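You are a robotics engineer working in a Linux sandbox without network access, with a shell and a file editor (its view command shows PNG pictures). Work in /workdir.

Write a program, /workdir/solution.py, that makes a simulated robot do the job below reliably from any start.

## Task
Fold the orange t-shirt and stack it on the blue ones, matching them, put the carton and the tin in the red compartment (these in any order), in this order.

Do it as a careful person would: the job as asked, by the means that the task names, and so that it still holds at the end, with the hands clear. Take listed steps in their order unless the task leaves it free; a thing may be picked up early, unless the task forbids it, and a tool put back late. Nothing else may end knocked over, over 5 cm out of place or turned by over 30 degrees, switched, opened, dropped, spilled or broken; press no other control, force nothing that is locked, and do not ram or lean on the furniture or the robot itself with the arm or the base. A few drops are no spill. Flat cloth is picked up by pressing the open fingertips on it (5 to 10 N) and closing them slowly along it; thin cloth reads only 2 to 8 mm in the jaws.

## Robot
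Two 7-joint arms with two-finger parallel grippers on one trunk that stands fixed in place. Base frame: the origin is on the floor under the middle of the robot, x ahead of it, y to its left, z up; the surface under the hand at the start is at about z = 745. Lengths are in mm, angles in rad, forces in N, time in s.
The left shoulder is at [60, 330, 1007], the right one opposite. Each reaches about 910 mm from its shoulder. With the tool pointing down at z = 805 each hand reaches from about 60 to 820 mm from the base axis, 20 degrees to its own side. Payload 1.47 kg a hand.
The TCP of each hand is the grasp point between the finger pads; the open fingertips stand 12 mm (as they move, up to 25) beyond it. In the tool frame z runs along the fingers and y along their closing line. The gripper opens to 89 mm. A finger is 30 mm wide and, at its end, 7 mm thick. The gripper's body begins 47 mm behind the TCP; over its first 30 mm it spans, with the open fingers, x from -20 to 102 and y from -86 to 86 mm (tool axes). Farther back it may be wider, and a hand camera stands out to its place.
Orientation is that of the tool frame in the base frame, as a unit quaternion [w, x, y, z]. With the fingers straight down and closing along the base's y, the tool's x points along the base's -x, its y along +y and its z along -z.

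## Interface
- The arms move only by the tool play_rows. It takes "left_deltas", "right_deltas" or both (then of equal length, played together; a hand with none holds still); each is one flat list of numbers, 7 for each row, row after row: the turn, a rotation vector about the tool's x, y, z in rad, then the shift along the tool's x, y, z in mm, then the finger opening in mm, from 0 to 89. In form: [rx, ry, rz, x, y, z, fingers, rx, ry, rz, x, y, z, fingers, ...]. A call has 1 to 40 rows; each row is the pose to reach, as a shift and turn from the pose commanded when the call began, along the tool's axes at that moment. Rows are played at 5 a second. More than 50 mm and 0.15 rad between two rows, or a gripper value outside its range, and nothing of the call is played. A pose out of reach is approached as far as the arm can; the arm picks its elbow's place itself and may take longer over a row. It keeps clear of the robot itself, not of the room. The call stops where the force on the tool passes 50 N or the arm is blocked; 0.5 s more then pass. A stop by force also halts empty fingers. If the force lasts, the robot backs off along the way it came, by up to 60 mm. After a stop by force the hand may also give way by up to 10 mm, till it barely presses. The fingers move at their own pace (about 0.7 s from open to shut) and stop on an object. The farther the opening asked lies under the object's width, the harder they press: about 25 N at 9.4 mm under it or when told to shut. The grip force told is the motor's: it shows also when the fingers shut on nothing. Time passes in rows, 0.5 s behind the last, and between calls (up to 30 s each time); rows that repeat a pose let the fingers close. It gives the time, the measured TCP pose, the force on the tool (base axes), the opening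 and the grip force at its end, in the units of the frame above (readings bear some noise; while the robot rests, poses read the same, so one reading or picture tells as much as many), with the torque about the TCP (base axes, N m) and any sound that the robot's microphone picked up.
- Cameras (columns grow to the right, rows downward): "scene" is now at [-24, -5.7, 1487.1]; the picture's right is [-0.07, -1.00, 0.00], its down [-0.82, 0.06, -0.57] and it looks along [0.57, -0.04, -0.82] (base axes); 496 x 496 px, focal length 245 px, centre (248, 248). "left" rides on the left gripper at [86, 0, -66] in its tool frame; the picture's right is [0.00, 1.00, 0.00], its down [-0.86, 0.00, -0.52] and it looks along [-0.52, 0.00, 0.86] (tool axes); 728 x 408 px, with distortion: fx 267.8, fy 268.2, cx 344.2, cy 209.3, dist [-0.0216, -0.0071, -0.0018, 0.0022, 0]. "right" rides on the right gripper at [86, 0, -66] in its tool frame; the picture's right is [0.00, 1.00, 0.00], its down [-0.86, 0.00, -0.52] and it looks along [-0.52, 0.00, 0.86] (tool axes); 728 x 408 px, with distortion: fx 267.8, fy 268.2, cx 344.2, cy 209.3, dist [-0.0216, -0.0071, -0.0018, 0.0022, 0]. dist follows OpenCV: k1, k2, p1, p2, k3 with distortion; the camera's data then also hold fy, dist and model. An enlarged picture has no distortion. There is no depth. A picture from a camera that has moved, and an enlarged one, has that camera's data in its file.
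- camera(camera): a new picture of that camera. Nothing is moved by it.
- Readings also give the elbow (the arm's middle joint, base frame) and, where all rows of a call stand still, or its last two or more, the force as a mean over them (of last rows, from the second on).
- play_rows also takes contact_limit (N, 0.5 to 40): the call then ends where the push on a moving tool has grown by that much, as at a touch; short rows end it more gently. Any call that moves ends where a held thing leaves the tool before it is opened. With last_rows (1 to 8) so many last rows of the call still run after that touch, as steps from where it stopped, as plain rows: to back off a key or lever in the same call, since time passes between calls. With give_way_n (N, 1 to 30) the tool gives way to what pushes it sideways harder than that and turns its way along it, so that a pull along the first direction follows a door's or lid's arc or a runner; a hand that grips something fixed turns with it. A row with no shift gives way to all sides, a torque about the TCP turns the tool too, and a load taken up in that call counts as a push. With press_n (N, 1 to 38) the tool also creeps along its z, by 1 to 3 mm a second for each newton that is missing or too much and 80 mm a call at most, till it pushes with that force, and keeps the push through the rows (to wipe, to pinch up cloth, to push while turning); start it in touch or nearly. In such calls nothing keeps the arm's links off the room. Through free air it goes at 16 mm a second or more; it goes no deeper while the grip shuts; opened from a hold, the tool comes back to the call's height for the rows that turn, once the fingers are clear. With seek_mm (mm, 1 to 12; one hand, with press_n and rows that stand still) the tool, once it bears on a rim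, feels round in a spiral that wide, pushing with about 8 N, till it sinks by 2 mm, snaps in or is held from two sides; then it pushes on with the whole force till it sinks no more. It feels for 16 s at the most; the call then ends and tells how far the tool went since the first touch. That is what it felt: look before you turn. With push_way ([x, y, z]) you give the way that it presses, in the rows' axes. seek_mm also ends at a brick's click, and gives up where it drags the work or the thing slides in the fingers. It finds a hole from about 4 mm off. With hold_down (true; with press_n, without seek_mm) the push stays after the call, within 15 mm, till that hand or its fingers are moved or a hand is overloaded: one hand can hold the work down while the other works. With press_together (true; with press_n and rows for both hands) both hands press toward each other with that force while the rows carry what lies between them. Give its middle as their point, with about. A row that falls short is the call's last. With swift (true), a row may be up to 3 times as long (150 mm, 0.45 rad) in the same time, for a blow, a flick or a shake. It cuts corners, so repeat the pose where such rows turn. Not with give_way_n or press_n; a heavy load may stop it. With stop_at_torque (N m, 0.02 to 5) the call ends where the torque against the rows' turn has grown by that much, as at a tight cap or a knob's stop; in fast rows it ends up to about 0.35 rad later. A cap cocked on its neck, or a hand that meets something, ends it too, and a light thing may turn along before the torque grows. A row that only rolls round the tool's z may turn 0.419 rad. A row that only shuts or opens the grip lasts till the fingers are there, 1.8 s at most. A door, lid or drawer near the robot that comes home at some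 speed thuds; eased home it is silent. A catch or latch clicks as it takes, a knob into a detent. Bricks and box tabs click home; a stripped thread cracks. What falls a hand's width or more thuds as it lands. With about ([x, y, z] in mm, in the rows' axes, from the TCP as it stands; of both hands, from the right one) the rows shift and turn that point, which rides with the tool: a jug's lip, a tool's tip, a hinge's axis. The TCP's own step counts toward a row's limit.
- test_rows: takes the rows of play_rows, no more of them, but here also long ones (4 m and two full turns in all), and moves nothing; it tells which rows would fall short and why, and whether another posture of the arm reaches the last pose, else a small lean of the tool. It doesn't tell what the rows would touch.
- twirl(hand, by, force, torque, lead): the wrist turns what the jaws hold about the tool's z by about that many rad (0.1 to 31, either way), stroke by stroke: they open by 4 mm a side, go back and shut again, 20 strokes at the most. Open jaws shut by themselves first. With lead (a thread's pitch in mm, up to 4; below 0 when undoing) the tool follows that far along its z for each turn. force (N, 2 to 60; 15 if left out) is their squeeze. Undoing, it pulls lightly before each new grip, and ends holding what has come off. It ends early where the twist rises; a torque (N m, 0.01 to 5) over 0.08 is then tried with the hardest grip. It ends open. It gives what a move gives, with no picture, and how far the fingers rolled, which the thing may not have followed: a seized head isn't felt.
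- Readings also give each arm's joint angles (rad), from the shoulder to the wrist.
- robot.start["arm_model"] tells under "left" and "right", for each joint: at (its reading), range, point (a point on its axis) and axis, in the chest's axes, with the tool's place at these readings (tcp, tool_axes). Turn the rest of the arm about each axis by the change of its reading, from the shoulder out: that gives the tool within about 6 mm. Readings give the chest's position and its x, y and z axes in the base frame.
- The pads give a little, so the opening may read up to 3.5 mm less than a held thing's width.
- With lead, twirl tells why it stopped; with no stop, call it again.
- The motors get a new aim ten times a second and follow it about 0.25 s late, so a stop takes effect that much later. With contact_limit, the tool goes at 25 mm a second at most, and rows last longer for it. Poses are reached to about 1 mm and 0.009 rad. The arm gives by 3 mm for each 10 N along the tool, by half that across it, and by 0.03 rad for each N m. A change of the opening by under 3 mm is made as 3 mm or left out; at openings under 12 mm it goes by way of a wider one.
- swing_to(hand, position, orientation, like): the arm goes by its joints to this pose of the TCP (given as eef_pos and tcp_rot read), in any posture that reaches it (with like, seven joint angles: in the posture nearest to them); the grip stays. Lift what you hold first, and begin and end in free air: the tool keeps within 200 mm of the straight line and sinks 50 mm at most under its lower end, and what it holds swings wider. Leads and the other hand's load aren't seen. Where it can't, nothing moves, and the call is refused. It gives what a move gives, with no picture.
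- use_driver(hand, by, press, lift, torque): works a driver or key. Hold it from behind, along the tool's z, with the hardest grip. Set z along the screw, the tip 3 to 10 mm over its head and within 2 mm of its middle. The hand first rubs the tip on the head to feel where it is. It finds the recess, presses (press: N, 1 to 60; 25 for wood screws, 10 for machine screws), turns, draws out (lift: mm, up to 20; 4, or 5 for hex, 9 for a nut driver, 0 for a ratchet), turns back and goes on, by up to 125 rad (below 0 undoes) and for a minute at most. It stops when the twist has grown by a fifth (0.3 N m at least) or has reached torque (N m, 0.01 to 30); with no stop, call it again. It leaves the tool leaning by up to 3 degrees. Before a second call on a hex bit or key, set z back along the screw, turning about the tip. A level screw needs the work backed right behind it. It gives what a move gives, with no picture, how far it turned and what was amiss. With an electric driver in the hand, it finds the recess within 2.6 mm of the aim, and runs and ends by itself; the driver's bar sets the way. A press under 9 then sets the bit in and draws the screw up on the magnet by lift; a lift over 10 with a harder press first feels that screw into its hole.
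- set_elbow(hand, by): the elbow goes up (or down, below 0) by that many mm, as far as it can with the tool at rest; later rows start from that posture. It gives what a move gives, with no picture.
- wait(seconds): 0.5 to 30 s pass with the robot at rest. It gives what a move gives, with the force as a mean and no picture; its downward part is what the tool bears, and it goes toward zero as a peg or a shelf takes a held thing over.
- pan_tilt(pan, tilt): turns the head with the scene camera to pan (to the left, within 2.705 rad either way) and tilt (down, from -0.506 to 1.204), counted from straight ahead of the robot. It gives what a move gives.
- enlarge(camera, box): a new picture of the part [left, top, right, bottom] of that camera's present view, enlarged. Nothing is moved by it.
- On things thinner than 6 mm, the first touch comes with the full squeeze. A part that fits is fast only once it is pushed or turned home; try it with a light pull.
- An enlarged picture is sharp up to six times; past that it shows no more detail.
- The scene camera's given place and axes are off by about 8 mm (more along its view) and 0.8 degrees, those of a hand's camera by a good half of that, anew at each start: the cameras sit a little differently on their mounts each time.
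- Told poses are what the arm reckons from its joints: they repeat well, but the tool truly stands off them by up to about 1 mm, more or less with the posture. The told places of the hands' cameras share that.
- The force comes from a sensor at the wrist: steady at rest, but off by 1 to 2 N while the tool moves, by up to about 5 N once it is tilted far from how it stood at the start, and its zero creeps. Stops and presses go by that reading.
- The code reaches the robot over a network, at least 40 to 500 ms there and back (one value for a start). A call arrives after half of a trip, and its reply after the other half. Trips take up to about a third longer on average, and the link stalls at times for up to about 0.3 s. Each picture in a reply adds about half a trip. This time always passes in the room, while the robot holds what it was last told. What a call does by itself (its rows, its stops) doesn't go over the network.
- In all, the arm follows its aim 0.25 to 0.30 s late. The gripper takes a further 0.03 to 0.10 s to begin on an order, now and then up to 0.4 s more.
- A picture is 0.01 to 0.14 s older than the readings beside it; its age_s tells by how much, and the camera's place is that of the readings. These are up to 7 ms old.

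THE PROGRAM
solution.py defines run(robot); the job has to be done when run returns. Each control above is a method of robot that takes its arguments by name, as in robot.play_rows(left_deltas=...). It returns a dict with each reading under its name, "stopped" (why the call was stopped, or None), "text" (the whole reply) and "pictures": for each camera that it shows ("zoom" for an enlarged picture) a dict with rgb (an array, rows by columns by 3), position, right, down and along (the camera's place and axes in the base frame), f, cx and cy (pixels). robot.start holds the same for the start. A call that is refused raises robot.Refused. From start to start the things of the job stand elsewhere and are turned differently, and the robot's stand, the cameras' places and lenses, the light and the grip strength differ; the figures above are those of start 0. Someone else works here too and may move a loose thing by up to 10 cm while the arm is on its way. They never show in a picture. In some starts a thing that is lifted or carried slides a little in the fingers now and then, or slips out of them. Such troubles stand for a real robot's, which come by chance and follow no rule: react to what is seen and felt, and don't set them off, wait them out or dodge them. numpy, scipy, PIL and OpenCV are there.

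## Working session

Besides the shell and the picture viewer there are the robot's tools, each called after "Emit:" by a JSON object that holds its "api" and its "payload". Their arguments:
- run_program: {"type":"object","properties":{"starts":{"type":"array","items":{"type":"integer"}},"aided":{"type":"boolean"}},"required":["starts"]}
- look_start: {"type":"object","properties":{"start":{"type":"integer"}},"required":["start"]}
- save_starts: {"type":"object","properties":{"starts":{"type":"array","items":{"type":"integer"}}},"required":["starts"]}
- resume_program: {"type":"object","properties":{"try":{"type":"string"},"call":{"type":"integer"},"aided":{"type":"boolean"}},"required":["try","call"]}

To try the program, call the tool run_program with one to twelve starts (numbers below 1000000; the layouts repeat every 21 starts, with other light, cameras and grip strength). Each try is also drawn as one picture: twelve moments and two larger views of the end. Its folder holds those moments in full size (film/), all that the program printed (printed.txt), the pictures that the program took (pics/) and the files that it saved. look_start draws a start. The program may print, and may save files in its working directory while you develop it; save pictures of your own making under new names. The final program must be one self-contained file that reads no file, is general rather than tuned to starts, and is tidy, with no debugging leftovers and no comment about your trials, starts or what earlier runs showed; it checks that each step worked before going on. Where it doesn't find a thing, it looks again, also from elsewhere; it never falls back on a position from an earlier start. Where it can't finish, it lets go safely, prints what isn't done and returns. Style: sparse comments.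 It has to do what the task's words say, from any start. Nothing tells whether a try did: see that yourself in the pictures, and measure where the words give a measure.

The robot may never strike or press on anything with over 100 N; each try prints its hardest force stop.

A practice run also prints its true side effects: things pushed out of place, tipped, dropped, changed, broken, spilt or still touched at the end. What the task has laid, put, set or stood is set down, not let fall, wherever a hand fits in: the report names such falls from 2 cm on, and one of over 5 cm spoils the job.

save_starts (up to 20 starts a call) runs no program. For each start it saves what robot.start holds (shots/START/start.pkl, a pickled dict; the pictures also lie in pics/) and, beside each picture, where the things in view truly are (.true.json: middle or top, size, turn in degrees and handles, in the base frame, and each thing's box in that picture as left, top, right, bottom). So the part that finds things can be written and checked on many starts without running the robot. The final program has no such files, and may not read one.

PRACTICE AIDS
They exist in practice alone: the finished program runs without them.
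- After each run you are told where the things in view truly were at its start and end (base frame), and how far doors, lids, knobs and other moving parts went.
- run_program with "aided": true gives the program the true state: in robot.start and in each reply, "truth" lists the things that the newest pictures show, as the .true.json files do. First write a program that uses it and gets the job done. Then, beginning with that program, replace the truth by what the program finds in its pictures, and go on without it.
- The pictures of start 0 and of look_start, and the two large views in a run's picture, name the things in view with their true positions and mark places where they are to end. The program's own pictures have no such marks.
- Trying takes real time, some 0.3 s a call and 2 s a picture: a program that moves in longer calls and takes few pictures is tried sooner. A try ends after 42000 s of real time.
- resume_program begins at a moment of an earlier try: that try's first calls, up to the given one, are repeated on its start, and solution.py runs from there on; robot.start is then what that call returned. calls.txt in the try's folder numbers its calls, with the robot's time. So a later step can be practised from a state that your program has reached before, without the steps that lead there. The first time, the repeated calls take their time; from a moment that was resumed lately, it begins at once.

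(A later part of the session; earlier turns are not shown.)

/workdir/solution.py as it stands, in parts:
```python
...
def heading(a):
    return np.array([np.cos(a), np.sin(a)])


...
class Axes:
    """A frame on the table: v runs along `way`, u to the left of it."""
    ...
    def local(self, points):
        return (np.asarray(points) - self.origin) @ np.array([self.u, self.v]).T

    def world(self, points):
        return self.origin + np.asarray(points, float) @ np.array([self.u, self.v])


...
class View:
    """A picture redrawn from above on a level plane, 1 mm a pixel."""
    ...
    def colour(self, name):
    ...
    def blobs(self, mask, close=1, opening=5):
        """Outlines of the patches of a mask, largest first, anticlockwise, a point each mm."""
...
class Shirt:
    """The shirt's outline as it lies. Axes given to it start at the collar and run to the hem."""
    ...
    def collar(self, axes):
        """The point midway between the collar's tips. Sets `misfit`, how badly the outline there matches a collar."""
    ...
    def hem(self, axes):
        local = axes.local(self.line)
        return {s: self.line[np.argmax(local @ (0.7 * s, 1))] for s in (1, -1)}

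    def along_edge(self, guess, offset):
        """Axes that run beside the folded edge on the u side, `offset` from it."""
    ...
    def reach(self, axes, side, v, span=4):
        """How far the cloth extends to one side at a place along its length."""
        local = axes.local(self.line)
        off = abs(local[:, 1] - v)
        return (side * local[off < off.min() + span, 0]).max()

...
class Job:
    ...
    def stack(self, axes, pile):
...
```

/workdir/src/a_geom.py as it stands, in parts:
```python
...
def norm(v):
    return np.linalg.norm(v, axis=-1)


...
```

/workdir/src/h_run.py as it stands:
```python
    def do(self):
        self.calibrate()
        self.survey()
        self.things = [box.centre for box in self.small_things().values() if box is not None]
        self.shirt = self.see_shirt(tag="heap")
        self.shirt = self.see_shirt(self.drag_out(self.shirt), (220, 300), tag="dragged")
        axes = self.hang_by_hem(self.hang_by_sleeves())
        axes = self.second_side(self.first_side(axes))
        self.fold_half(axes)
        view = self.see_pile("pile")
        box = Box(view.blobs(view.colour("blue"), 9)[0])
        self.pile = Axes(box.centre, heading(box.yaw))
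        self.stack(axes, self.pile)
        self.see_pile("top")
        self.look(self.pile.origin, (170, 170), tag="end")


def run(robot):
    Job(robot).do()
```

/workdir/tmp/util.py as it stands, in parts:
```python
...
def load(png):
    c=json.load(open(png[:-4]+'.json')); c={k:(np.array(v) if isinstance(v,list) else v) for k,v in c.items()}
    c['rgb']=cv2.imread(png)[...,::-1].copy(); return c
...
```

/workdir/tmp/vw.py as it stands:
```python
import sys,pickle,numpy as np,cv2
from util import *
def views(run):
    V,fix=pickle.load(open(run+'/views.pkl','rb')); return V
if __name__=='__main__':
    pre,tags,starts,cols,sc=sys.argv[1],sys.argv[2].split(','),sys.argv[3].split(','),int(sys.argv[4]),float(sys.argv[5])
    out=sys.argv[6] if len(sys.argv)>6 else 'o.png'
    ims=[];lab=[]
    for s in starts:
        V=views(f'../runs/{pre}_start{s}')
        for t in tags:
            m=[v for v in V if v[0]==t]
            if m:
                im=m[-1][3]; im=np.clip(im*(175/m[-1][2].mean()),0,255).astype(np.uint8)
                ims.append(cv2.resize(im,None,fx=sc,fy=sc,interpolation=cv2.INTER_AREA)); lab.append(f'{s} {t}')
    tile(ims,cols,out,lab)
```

View /workdir/tmp/o1.png

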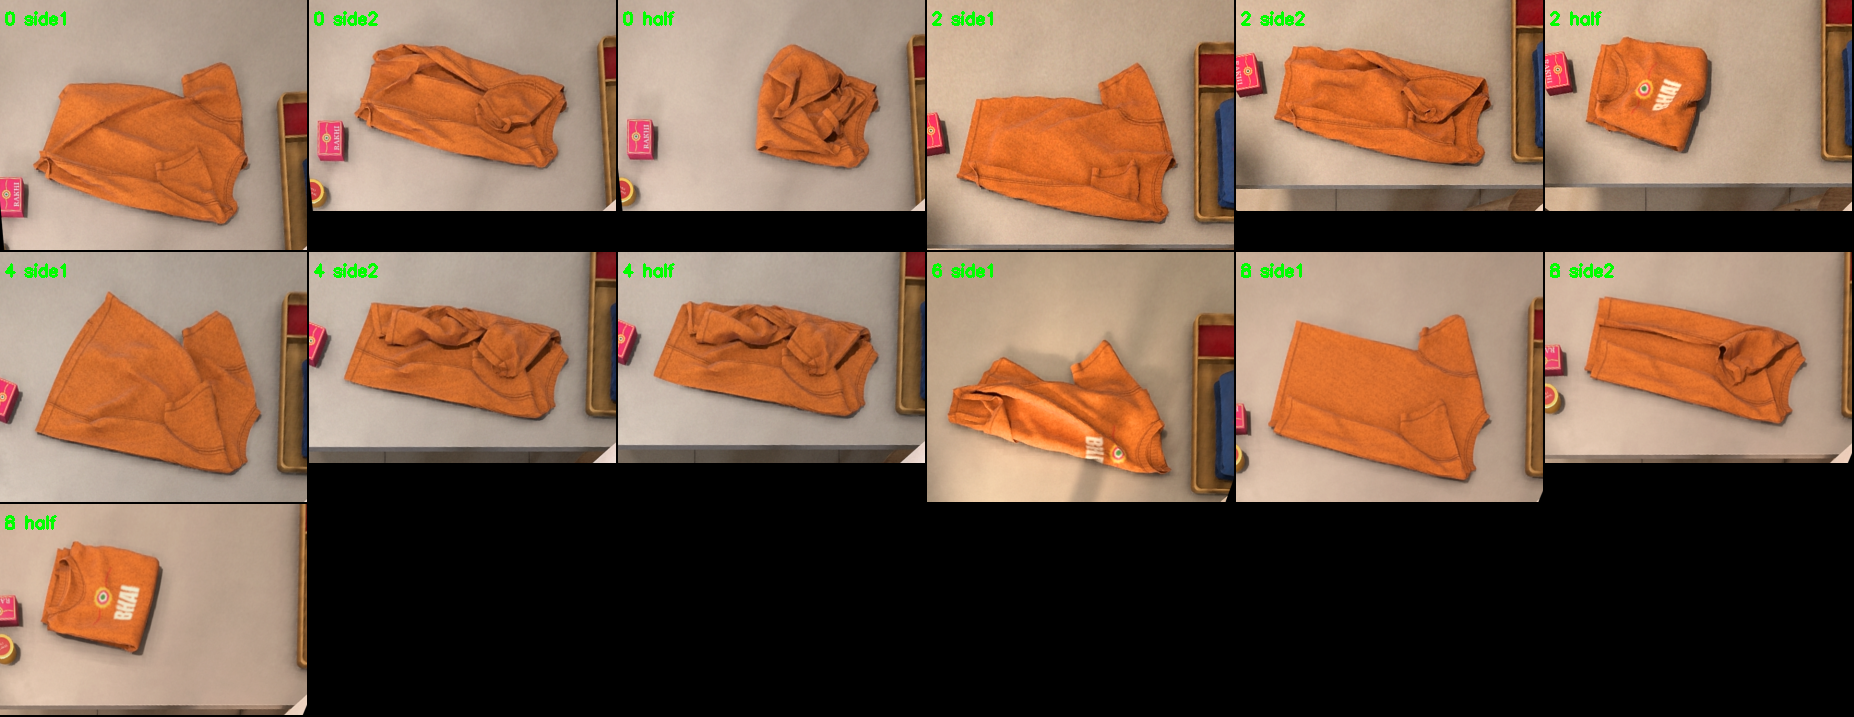

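```bash
cd /workdir/tmp; python - <<'E'
import pickle,re,numpy as np
for s in (1,3,4,5,6,8,18,10,14):
    L=pickle.load(open(f'../runs/010_start{s}/log.pkl','rb')); N={int(l.split()[0]):l.split()[2] for l in open(f'../runs/010_start{s}/notes.txt') if re.match(r'\d+ ',l)}
    for i,(t,r) in enumerate(L):
        for k,v in r.items():
            if 'reach' in k:
                h=k.split()[0]; print(s,i+1,N[i+1][:22],h,np.round(r[h+'_eef_pos']).astype(int),np.round(r[h+'_joint angles'],2),str(v)[:150])
st=pickle.load(open('../shots/0/start.pkl','rb'))
for h in('left','right'): print(h,[j['range'] for j in st['arm_model'][h]['joints']] if 'joints' in st['arm_model'][h] else st['arm_model'][h])
E
cat ../dev/mock2.py ../dev/mock.py
```

```text
1 54 hang_by_hem/hang_and_l right [ 310 -295  797] [ 0.4  -0.57 -0.53  3.16 -0.98  0.34  2.49] row 18 (row 18: the arm would meet the robot's body; short by 19.0 mm and 0.017 rad)
3 54 hang_by_hem/hang_and_l right [ 328 -256  827] [ 0.53 -0.68 -0.55  3.15 -1.35  0.35  2.83] row 17 (row 17: the arm would meet the robot's body; short by 32.0 mm and 0.052 rad)
3 55 hang_by_hem/hang_and_l right [ 328 -256  827] [ 0.53 -0.67 -0.55  3.15 -1.35  0.34  2.83] row 3 (row 3: the arm would meet the robot's body; short by 8.0 mm and 0.0 rad)
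3 67 first_side/hang_and_la right [ 302 -262  899] [ 3.07  0.65 -2.42  2.75  3.05 -0.52 -0.62] row 9 (row 9: joint 1, 5 at its end (1 is at the shoulder); short by 32.0 mm and 0.0 rad)
4 50 hang_by_hem/hang_and_l right [ 322 -252  882] [ 3.07  0.58 -2.48  2.77  3.06 -0.37 -0.81] row 8 (row 8: joint 1, 5 at its end (1 is at the shoulder); short by 13.0 mm and 0.0 rad)
4 62 first_side/hang_and_la right [ 317 -276  917] [ 3.06  0.66 -2.57  2.72  3.06 -0.53 -0.82] row 9 (row 9: joint 1, 5 at its end (1 is at the shoulder); short by 13.0 mm and 0.0 rad)
5 49 hang_by_hem/hang_and_l right [ 319 -229  810] [-0.18 -0.53  0.41  3.16 -1.26 -0.09  3.07] row 17 (row 17: joint 4, 7 at its end (1 is at the shoulder); short by 10.0 mm and 0.017 rad)
5 50 hang_by_hem/hang_and_l right [ 316 -230  817] [ 0.25 -0.56 -0.06  3.16 -1.33  0.13  3.06] row 4 (row 4: joint 4, 7 at its end (1 is at the shoulder); short by 9.0 mm and 0.0 rad)
5 61 first_side/hang_and_la right [ 318 -256  815] [ 0.34 -0.59 -0.09  3.16 -1.03  0.32  3.05] row 13 (row 13: joint 4, 7 at its end (1 is at the shoulder); short by 5.0 mm and 0.017 rad)
5 62 first_side/hang_and_la right [ 312 -254  832] [ 0.64 -0.77 -0.37  3.16 -1.08  0.58  3.06] row 5 (row 5: the arm would meet the robot's body; short by 21.0 mm and 0.0 rad)
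6 66 first_side/hang_and_la right [ 301 -281  795] [ 0.49 -0.59 -0.49  3.16 -0.95  0.42  2.74] row 15 (row 15: the arm would meet the robot's body; short by 25.0 mm and 0.035 rad)
8 58 first_side/hang_and_la left [ 328 -139 1058] [ 0.99  0.22  0.07  1.5  -0.01  1.43  1.14] row 9 (row 9: the arm would meet the other arm; short by 32.0 mm and 0.0 rad)
18 49 hang_by_hem/hang_and_l right [ 326 -266  800] [ 0.98 -0.93 -1.24  3.16 -1.96  0.74  3.06] row 18 (row 18: joint 4, 7 at its end (1 is at the shoulder); short by 29.0 mm and 0.052 rad)
18 50 hang_by_hem/hang_and_l right [ 326 -268  802] [ 0.94 -0.9  -1.2   3.16 -1.93  0.7   3.05] row 3 (row 3: the arm would meet the robot's body; short by 6.0 mm and 0.0 rad)
10 54 hang_by_hem/hang_and_l right [ 312 -207  810] [ 0.01 -0.53  0.39  3.16 -1.1   0.01  3.07] row 17 (row 17: joint 4, 7 at its end (1 is at the shoulder); short by 11.0 mm and 0.017 rad)
10 55 hang_by_hem/hang_and_l right [ 309 -208  818] [ 0.28 -0.57  0.11  3.16 -1.15  0.15  3.06] row 4 (row 4: joint 4, 7 at its end (1 is at the shoulder); short by 9.0 mm and 0.0 rad)
10 67 first_side/hang_and_la right [ 297 -205  777] [ 2.89  0.93 -1.26  3.04  1.55  0.33  1.94] row 3 (row 3: the arm would meet the robot's body; short by 5.0 mm and 0.0 rad)
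14 49 hang_by_hem/hang_and_l right [ 327 -256  801] [ 1.11 -1.06 -1.32  3.16 -1.96  0.92  3.07] row 18 (row 18: joint 4, 7 at its end (1 is at the shoulder); short by 32.0 mm and 0.07 rad)
14 50 hang_by_hem/hang_and_l right [ 326 -257  806] [ 1.04 -1.   -1.23  3.16 -1.9   0.84  3.06] row 3 (row 3: the arm would meet the robot's body; short by 4.0 mm and 0.0 rad)
14 55 first_side/hang_and_la left [382 -65 957] [ 0.23  0.18  0.7   1.9  -0.13  1.11  1.52] row 16 (row 16: the arm would meet the other arm; short by 10.0 mm and 0.0 rad)
14 56 first_side/hang_and_la left [381 -68 956] [ 0.23  0.19  0.7   1.9  -0.13  1.1   1.52] row 1 (row 1: the arm would meet the other arm; short by 42.0 mm and 0.035 rad)
left {'at': [1.03585, -0.60668, -0.55432, 2.05181, -0.30561, 1.62124, -2.59286], 'range': [[-3.05433, 3.05433], [-2.02458, 2.05949], [-3.05433, 3.05433], [-0.05236, 3.15905], [-3.05433, 3.05433], [-1.65806, 3.10669], [-3.05433, 3.05433]], 'point': [[60.0, 330.0, 0.0], [60.0, 330.0, 0.0], [-25.1, 473.7, 240.7], [17.3, 456.2, 266.2], [318.0, 299.3, 357.0], [318.0, 299.3, 357.0], [382.8, 259.6, 260.0]], 'axis': [[0.0, 0.0, -1.0], [0.8603, 0.5097, 0.0], [0.2906, -0.4905, -0.8216], [0.5111, 0.8054, -0.3001], [-0.8516, 0.5219, -0.0497], [0.5225, 0.8526, 0.0004], [0.0005, -0.0007, 1.0]], 'slides': [False, False, False, False, False, False, False], 'tcp': [382.7, 259.8, 110.2], 'tool_axes': [[-1.0, 0.0011, 0.0005], [0.0011, 1.0, 0.0007], [-0.0005, 0.0007, -1.0]]}
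right {'at': [0.92502, -0.17139, -0.40893, 1.98304, -0.06981, 1.31755, -2.60211], 'range': [[-3.05433, 3.05433], [-2.02458, 2.05949], [-3.05433, 3.05433], [-0.05236, 3.15905], [-3.05433, 3.05433], [-1.65806, 3.10669], [-3.05433, 3.05433]], 'point': [[60.0, -330.0, 0.0], [60.0, -330.0, 0.0], [29.9, -369.9, 288.7], [75.2, -344.6, 296.9], [379.1, -169.1, 285.7], [379.1, -169.1, 285.7], [444.3, -130.1, 188.6]], 'axis': [[0.0, 0.0, 1.0], [-0.7987, 0.6018, 0.0], [-0.1026, -0.1362, 0.9853], [-0.497, 0.8651, 0.0678], [0.8306, 0.4969, -0.2514], [-0.5133, 0.8582, 0.0003], [-0.0008, -0.0001, -1.0]], 'slides': [False, False, False, False, False, False, False], 'tcp': [444.1, -130.1, 38.8], 'tool_axes': [[-1.0, 0.0005, 0.0008], [0.0005, 1.0, -0.0001], [-0.0008, -0.0001, -1.0]]}
"""Replays stored pictures of run 008 and draws the shirt, for dry runs."""
import pickle,numpy as np,cv2,sys
from mock import Mock
class Mock2(Mock):
    def __init__(s,n,S):
        super().__init__(n); s.S=S; s.T={t['name']:t for t in s.start['truth']}
    def enlarge(s,camera,box):
        S=s.S; assert box[2]-box[0]>10 and box[3]-box[1]>10,box
        cam=dict(position=np.array([400.,-100,2200]),right=np.array([0,-1.,0]),down=np.array([-1.,0,0]),along=np.array([0,0,-1.]),f=1450,cx=800,cy=600)
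        im=np.full((1200,1600,3),(180,165,150),np.uint8)
        def poly(P,c): cv2.fillPoly(im,[np.round(S.project(cam,np.c_[P,np.full(len(P),750)])).astype(np.int32)],c)
        R=np.array([(1,1),(1,-1),(-1,-1),(-1,1)]); k=s.T['red compartment']; A=S.Axes(k['top'][:2],S.heading(np.radians(k['yaw']+90)))
        poly(A.world(R*(116,32)),(140,25,30)); poly(A.world(R*(90,110)+(0,-180)),(40,70,130)); tag=S.TAG[0]; j=S.JOB[-1]
        for nm in('carton','tin'):
            c=np.array(s.T[nm]['centre'][:2])
            if camera=='right' and tag.startswith(nm): c=np.array([max(470, j.near + 130), max(-120, j.tray.origin[1] + 270)])
            if nm=='carton': poly(S.Axes(c,S.heading(np.radians(s.T[nm]['yaw']))).world(R*(25,35)),(220,50,105))
            else: poly(c+25*S.heading(np.linspace(0,6.3,30)).T,(230,180,60)); poly(c+18*S.heading(np.linspace(0,6.3,30)).T,(200,50,50))
        half=np.array([(0,14),(28,11),(53,0),(143,43),(246,127),(178,205),(153,185),(153,430)]); O=np.vstack([half,half[::-1]*(-1,1)]).astype(float)
        if tag=='heap': poly(np.array(s.T['orange t-shirt']['corners'])[:,:2],(200,103,42))
        elif tag=='dragged': O[:,1]=np.minimum(O[:,1],210); poly(S.Axes((640,-100),S.heading(2.9)).world(O),(200,103,42))
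        elif tag=='laid': O[:,1]=np.maximum(O[:,1]-120,0); poly(s.sites[0].world(O),(200,103,42))
        elif tag=='flat': O[:,1]=430-O[:,1]; poly(s.sites[1].world(O),(200,103,42))
        elif tag[:4] in('side','half'):
            O[:,0]=np.minimum(O[:,0],92)
            if tag!='side1': O[:,0]=np.clip(O[:,0],-92,92)
            if tag=='half': O[:,1]=np.maximum(O[:,1],215) if S.P.get('collar_over') else np.minimum(O[:,1],222)
            poly(s.sites[2].world(O),(200,103,42))
        return s.rep({'zoom':dict(cam,rgb=im)})
import pickle,json,sys,numpy as np,copy
from scipy.spatial.transform import Rotation as Rot
class Mock:
    class Refused(Exception): pass
    def __init__(s,n,hook=None):
        s.start=pickle.load(open(f'/workdir/shots/{n}/start.pkl','rb')); s.st={k:v for k,v in s.start.items() if k!='pictures'}
        T={}
        for c in ('scene','left','right'):
            for t in json.load(open(f'/workdir/shots/{n}/pics/000_{c}.true.json'))['things']: T[t['name']]=t
        s.start['truth']=s.st['truth']=list(T.values())
    def rep(s,pics={}): return dict(copy.deepcopy(s.st),pictures=pics)
    def play_rows(s,left_deltas=None,right_deltas=None,swift=False,**kw):
        for h,d in (('left',left_deltas),('right',right_deltas)):
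            if d is None: continue
            d=np.reshape(d,(-1,7)); assert 1<=len(d)<=40 and np.isfinite(d).all()
            P=np.vstack([np.zeros(7),d]); k=3 if swift else 1
            assert np.linalg.norm(np.diff(P[:,3:6],axis=0),axis=1).max()<=50*k,('step',np.linalg.norm(np.diff(P[:,3:6],axis=0),axis=1))
            R=Rot.from_rotvec(P[:,:3]); assert (R[1:]*R[:-1].inv()).magnitude().max()<=0.15*k,'turn'
            w,x,y,z=s.st[h+'_tcp_rot']; R0=Rot.from_quat([x,y,z,w])
            s.st[h+'_eef_pos']=list(np.array(s.st[h+'_eef_pos'])+R0.apply(d[-1,3:6])); x,y,z,w=(R0*R[-1]).as_quat(); s.st[h+'_tcp_rot']=[w,x,y,z]
            s.st[h+'_grip_width']=max(4.0,d[-1,6])
        s.st['t']=round(s.st['t']+0.2*len(left_deltas or right_deltas)/7+.7,1)
        return s.rep()
    def swing_to(s,hand,position,orientation,like):
        s.st[hand+'_eef_pos']=position; s.st[hand+'_tcp_rot']=orientation; s.st[hand+'_joint angles']=like
        assert abs(like[6])<3.05,like
        return s.rep()
    def camera(s,camera): return s.rep({camera:s.start['pictures'][camera]})
    def enlarge(s,camera,box): return s.rep({'zoom':s.start['pictures'][camera]})
    def wait(s,seconds): return s.rep()
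```

```bash
cd /workdir/tmp; python - <<'E'
import pickle,re,numpy as np
for s in (2,3,5,8):
    L=pickle.load(open(f'../runs/010_start{s}/log.pkl','rb'))
    for t,r in L:
        if t in('flat','side1','side2','half','top','end'):
            for k in r.get('truth',[]):
                if 'shirt' in k['name']: print(s,t,{a:b for a,b in k.items() if a in('top_z','lies_open','centre','neck') or (a not in('name','box','corners','own_corners'))}, np.round(np.linalg.norm(np.diff(np.array(k['corners']+k['corners'][:1])[:,:2],axis=0),axis=1)))
E
python vw.py 010 side2,half 5,8 4 1.0 o1.png
```

```text
2 flat {'centre': [510.0, -55.0, 753.0], 'top_z': 776.0, 'lies_open': 0.79, 'neck': [690.0, -47.0, 755.0]} [306. 349. 347. 284.]Traceback (most recent call last):
  File "<stdin>", line 7, in <module>
KeyError: 'corners'
```

View /workdir/tmp/o1.png

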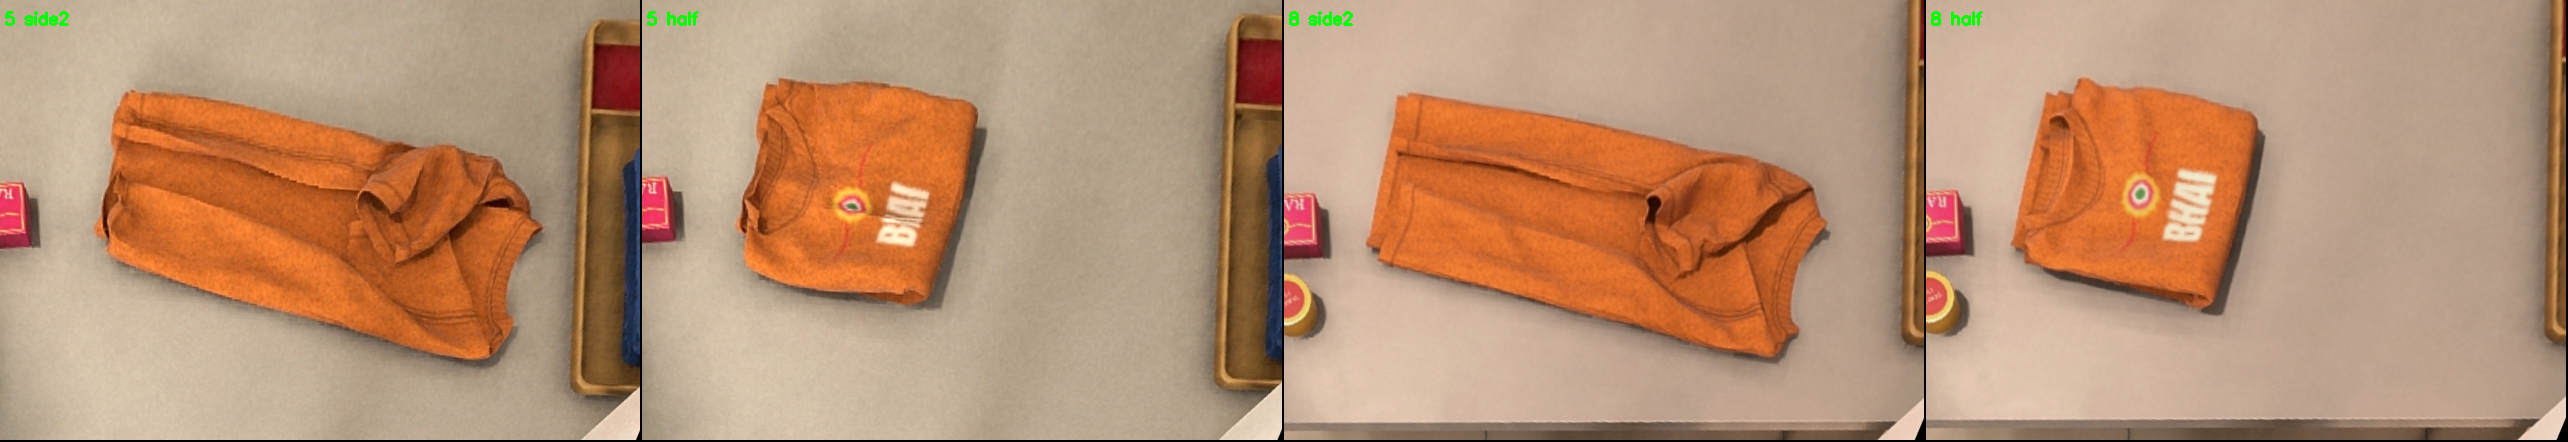

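```bash
cd /workdir/tmp; python - <<'E'
import pickle,re,numpy as np
for s in (3,5,8):
    L=pickle.load(open(f'../runs/010_start{s}/log.pkl','rb'))
    for t,r in L:
        if t in('flat','side1','side2','half','top'):
            for k in r.get('truth',[]):
                if 'orange' in k['name']: print(s,t,k['top_z'],k.get('lies_open'),k['centre'],k.get('neck'), np.round(np.linalg.norm(np.diff(np.array(k['corners']+k['corners'][:1])[:,:2],axis=0),axis=1)), k['corners'] if t in('half','top') else '')
                elif t=='top' and s==8: print('   ',k)
E
```

```text
3 flat 779.0 0.88 [515.0, -142.0, 751.0] [708.0, -140.0, 747.0] [360. 378. 357. 270.] 
3 side1 770.0 0.72 [496.0, -114.0, 750.0] [425.0, -292.0, 747.0] [311. 350. 220. 422.] 
3 side2 775.0 0.52 [470.0, -107.0, 752.0] [419.0, -290.0, 747.0] [171. 411. 150. 420.] 
3 half 798.0 0.27 [450.0, -183.0, 758.0] [419.0, -290.0, 747.0] [171. 207. 186. 196.] [[335.0, -267.0, 750.0], [501.0, -306.0, 752.0], [564.0, -109.0, 755.0], [381.0, -76.0, 757.0]]
3 top 838.0 0.26 [357.0, -577.0, 807.0] [458.0, -597.0, 810.0] [203. 122. 212. 174.] [[260.0, -650.0, 821.0], [463.0, -652.0, 812.0], [483.0, -532.0, 811.0], [278.0, -477.0, 814.0]]
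5 flat 779.0 0.86 [523.0, -114.0, 751.0] [712.0, -120.0, 747.0] [295. 327. 427. 332.] 
5 side1 777.0 0.7 [455.0, -114.0, 751.0] [387.0, -293.0, 747.0] [318. 337. 215. 397.] 
5 side2 790.0 0.52 [429.0, -106.0, 754.0] [381.0, -290.0, 747.0] [156. 416. 159. 396.] 
5 half 789.0 0.28 [453.0, -1.0, 759.0] [477.0, 96.0, 765.0] [186. 210. 185. 178.] [[343.0, -62.0, 766.0], [522.0, -111.0, 767.0], [562.0, 95.0, 756.0], [378.0, 113.0, 760.0]]
5 top 853.0 0.23 [394.0, -479.0, 814.0] [476.0, -506.0, 835.0] [155. 152. 158. 167.] [[327.0, -391.0, 798.0], [309.0, -545.0, 804.0], [460.0, -565.0, 809.0], [493.0, -410.0, 837.0]]
8 flat 774.0 0.93 [539.0, -152.0, 750.0] [730.0, -143.0, 747.0] [309. 332. 462. 343.] 
8 side1 769.0 0.73 [468.0, -115.0, 750.0] [395.0, -294.0, 747.0] [337. 340. 225. 421.] 
8 side2 796.0 0.53 [441.0, -107.0, 753.0] [391.0, -292.0, 747.0] [174. 424. 151. 416.] 
8 half 782.0 0.28 [467.0, 3.0, 758.0] [487.0, 98.0, 756.0] [188. 211. 158. 209.] [[354.0, -65.0, 768.0], [537.0, -108.0, 759.0], [571.0, 100.0, 753.0], [417.0, 134.0, 759.0]]
8 top 837.0 0.25 [442.0, -529.0, 808.0] [528.0, -554.0, 816.0] [167. 191. 203. 171.] [[341.0, -605.0, 800.0], [505.0, -635.0, 816.0], [573.0, -457.0, 799.0], [371.0, -437.0, 804.0]]
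    {'name': 'carton', 'centre': [437.0, 217.0, 757.0], 'size': [70.0, 50.0, 24.0], 'yaw': 93.0, 'tilt': 0, 'foot_top_z': [745.0, 769.0]}
    {'name': 'red compartment', 'top': [634.0, -534.0, 750.0], 'size': [248.0, 80.0], 'yaw': -91.0}
    {'name': 'tin', 'centre': [358.0, 211.0, 758.0], 'size': [50.0, 50.0, 26.0], 'yaw': -62.0, 'tilt': 0, 'foot_top_z': [745.0, 771.0]}
    {'name': 'folded blue t-shirt', 'centre': [454.0, -529.0, 781.0], 'size': [189.0, 229.0, 21.0], 'yaw': -91.0, 'tilt': 0, 'foot_top_z': [771.0, 792.0]}
    {'name': 'folded blue t-shirt', 'centre': [458.0, -531.0, 760.0], 'size': [189.0, 229.0, 21.0], 'yaw': -91.0, 'tilt': 0, 'foot_top_z': [748.0, 772.0]}
    {'name': 'gift tray', 'centre': [500.0, -530.0, 756.0], 'size': [260.0, 360.0, 22.0], 'yaw': -91.0, 'tilt': 0, 'foot_top_z': [745.0, 767.0]}
```

```bash
cd /workdir/tmp; cat ../dev/src9/h_run.py | tail -20; cat > met.py <<'E'
import sys,pickle,numpy as np,cv2
sys.path[:0]=['/workdir']
import solution as S
def mk(v):
    t,corner,white,rgb=v; V=S.View.__new__(S.View); V.corner,V.rgb=corner,rgb
    soft=cv2.GaussianBlur(rgb.astype(np.float32),(0,0),1.0)+2
    V.white,V.glare,V.lit=white,soft[...,0]>250,soft.max(2)>22
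    r,g,b=np.moveaxis(soft/white,2,0); V.g,V.b,V.r=g/r,b/r,r; return V
def views(run,s): return pickle.load(open(f'../runs/{run}_start{s}/views.pkl','rb'))[0]
if __name__=='__main__':
  for tag in('flat','side1','side2'):
    for s in (0,1,2,3,4,5,6,7,8,18,10,14):
        m=[v for v in views('010',s) if v[0]==tag]
        if not m: continue
        V=mk(m[-1]); sh=S.Shirt(V,V.blobs(V.colour('orange'))[0])
        if tag=='flat':
            g=S.Axes((0,0),(-1,0)); hem=sh.hem(g); c=sh.collar(g); A=S.Axes(c,(hem[1]+hem[-1])/2-c)
        else:
            g=S.Axes(sh.middle,S.heading(1.35)); A=sh.along_edge(g,92); hem=sh.hem(A); c=sh.collar(A)
        sp=np.array([[sh.reach(A,k,v) for k in(1,-1)] for v in (range(240,400,30) if tag!='side2' else range(70,400,40))])
        P=A.world(np.stack(np.meshgrid(np.arange(-120,60,2),np.arange(240,380,2)),-1)); rc=np.round(V.corner-P).astype(int)
        l=np.log(cv2.GaussianBlur(V.r,(0,0),2)); d=(l-cv2.GaussianBlur(l,(0,0),8))[rc[...,0].clip(0,l.shape[0]-1),rc[...,1].clip(0,l.shape[1]-1)]
        I=lambda x:np.round(x).astype(int).tolist()
        print(tag,s,'A%d'%(sh.area/1000),'pr%d'%sh.printed,'mf%.1f'%sh.misfit,'c',I(A.local(c)),I(A.local(hem[1])),I(A.local(hem[-1])),'+',I([sp[:,0].min(),sp[:,0].max()]),'-',I([sp[:,1].min(),sp[:,1].max()]),'sl',I(A.local(sh.line)[:,0].min()),'rough %.3f'%d.std())
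E
python met.py
```

```text
flat 0 A120 pr3422 mf4.6 c [0, 0] [143, 396] [-143, 417] + [146, 153] - [137, 145] sl -180 rough 0.065
flat 1 A128 pr3635 mf3.4 c [0, 0] [159, 393] [-159, 405] + [155, 162] - [159, 162] sl -185 rough 0.016
flat 2 A120 pr3581 mf6.1 c [0, 0] [141, 420] [-141, 431] + [146, 151] - [140, 147] sl -160 rough 0.057
flat 3 A134 pr3802 mf4.6 c [0, 0] [135, 427] [-135, 436] + [159, 167] - [149, 151] sl -173 rough 0.018
flat 4 A141 pr3815 mf3.4 c [0, 0] [155, 417] [-155, 423] + [157, 159] - [157, 160] sl -226 rough 0.015
flat 5 A131 pr3688 mf4.1 c [0, 0] [149, 414] [-149, 412] + [155, 159] - [147, 153] sl -200 rough 0.043
flat 6 A128 pr3709 mf4.6 c [0, 0] [126, 380] [-126, 456] + [100, 127] - [166, 208] sl -278 rough 0.066
flat 7 A138 pr3970 mf3.5 c [0, 0] [144, 424] [-144, 429] + [153, 156] - [162, 164] sl -208 rough 0.012
flat 8 A140 pr3428 mf3.8 c [0, 0] [153, 434] [-153, 426] + [150, 156] - [154, 157] sl -247 rough 0.023
flat 18 A126 pr3519 mf3.5 c [0, 0] [114, 439] [-114, 405] + [123, 136] - [114, 184] sl -193 rough 0.014
flat 10 A103 pr3693 mf6.1 c [0, 0] [123, 376] [-123, 329] + [113, 155] - [-67, 159] sl -167 rough 0.062
flat 14 A121 pr3402 mf1.5 c [0, 0] [92, 434] [-92, 409] + [139, 144] - [98, 154] sl -219 rough 0.065
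side1 0 A102 pr26 mf3.2 c [-3, 2] [62, 432] [-114, 408] + [81, 95] - [125, 155] sl -240 rough 0.042
side1 1 A128 pr3235 mf5.7 c [-263, 60] [83, 393] [-233, 401] + [87, 95] - [239, 318] sl -319 rough 0.017
side1 2 A99 pr29 mf5.4 c [-2, 6] [72, 445] [-92, 438] + [84, 94] - [107, 137] sl -235 rough 0.024
side1 3 A107 pr14 mf1.9 c [0, 2] [79, 438] [-133, 436] + [91, 92] - [145, 149] sl -243 rough 0.017
side1 4 A115 pr39 mf3.1 c [4, 3] [84, 449] [-226, 362] + [92, 92] - [169, 228] sl -236 rough 0.026
side1 5 A106 pr22 mf2.4 c [-3, 1] [60, 431] [-134, 433] + [86, 94] - [148, 154] sl -233 rough 0.024
side1 6 A69 pr1220 mf7.1 c [4, 36] [86, 471] [23, 477] + [91, 96] - [44, 100] sl -156 rough 0.062
side1 7 A51 pr133 mf7.0 c [6, 43] [-19, 266] [-174, 276] + [-93, 18] - [137, 201] sl -204 rough 0.021
side1 8 A109 pr20 mf2.0 c [2, 1] [74, 440] [-148, 437] + [90, 93] - [148, 150] sl -243 rough 0.017
side1 10 A78 pr162 mf5.2 c [-63, 22] [103, 363] [-58, 395] + [-4, 112] - [64, 104] sl -202 rough 0.066
side1 14 A121 pr3363 mf5.5 c [-117, 59] [51, 468] [-224, 392] + [56, 98] - [225, 293] sl -294 rough 0.052
side2 0 A76 pr38 mf3.4 c [-8, 4] [69, 427] [-68, 416] + [85, 96] - [86, 112] sl -113 rough 0.066
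side2 1 A126 pr3023 mf5.7 c [-261, 62] [81, 397] [-214, 404] + [-125, 92] - [219, 306] sl -313 rough 0.017
side2 2 A78 pr229 mf5.9 c [-102, 106] [76, 442] [-76, 437] + [84, 96] - [88, 106] sl -106 rough 0.055
side2 3 A77 pr86 mf1.9 c [1, 2] [82, 436] [-56, 442] + [91, 94] - [80, 97] sl -97 rough 0.050
side2 4 A79 pr119 mf3.9 c [5, 4] [86, 446] [-76, 422] + [91, 94] - [82, 107] sl -107 rough 0.068
side2 5 A78 pr204 mf2.8 c [-3, 1] [64, 428] [-74, 436] + [88, 93] - [88, 113] sl -113 rough 0.045
side2 8 A78 pr141 mf2.0 c [1, 0] [79, 438] [-69, 445] + [91, 93] - [81, 98] sl -100 rough 0.045
side2 14 A79 pr100 mf6.3 c [-99, 91] [47, 468] [-97, 460] + [48, 108] - [99, 109] sl -109 rough 0.060cat: ../dev/src9/h_run.py: No such file or directory
```

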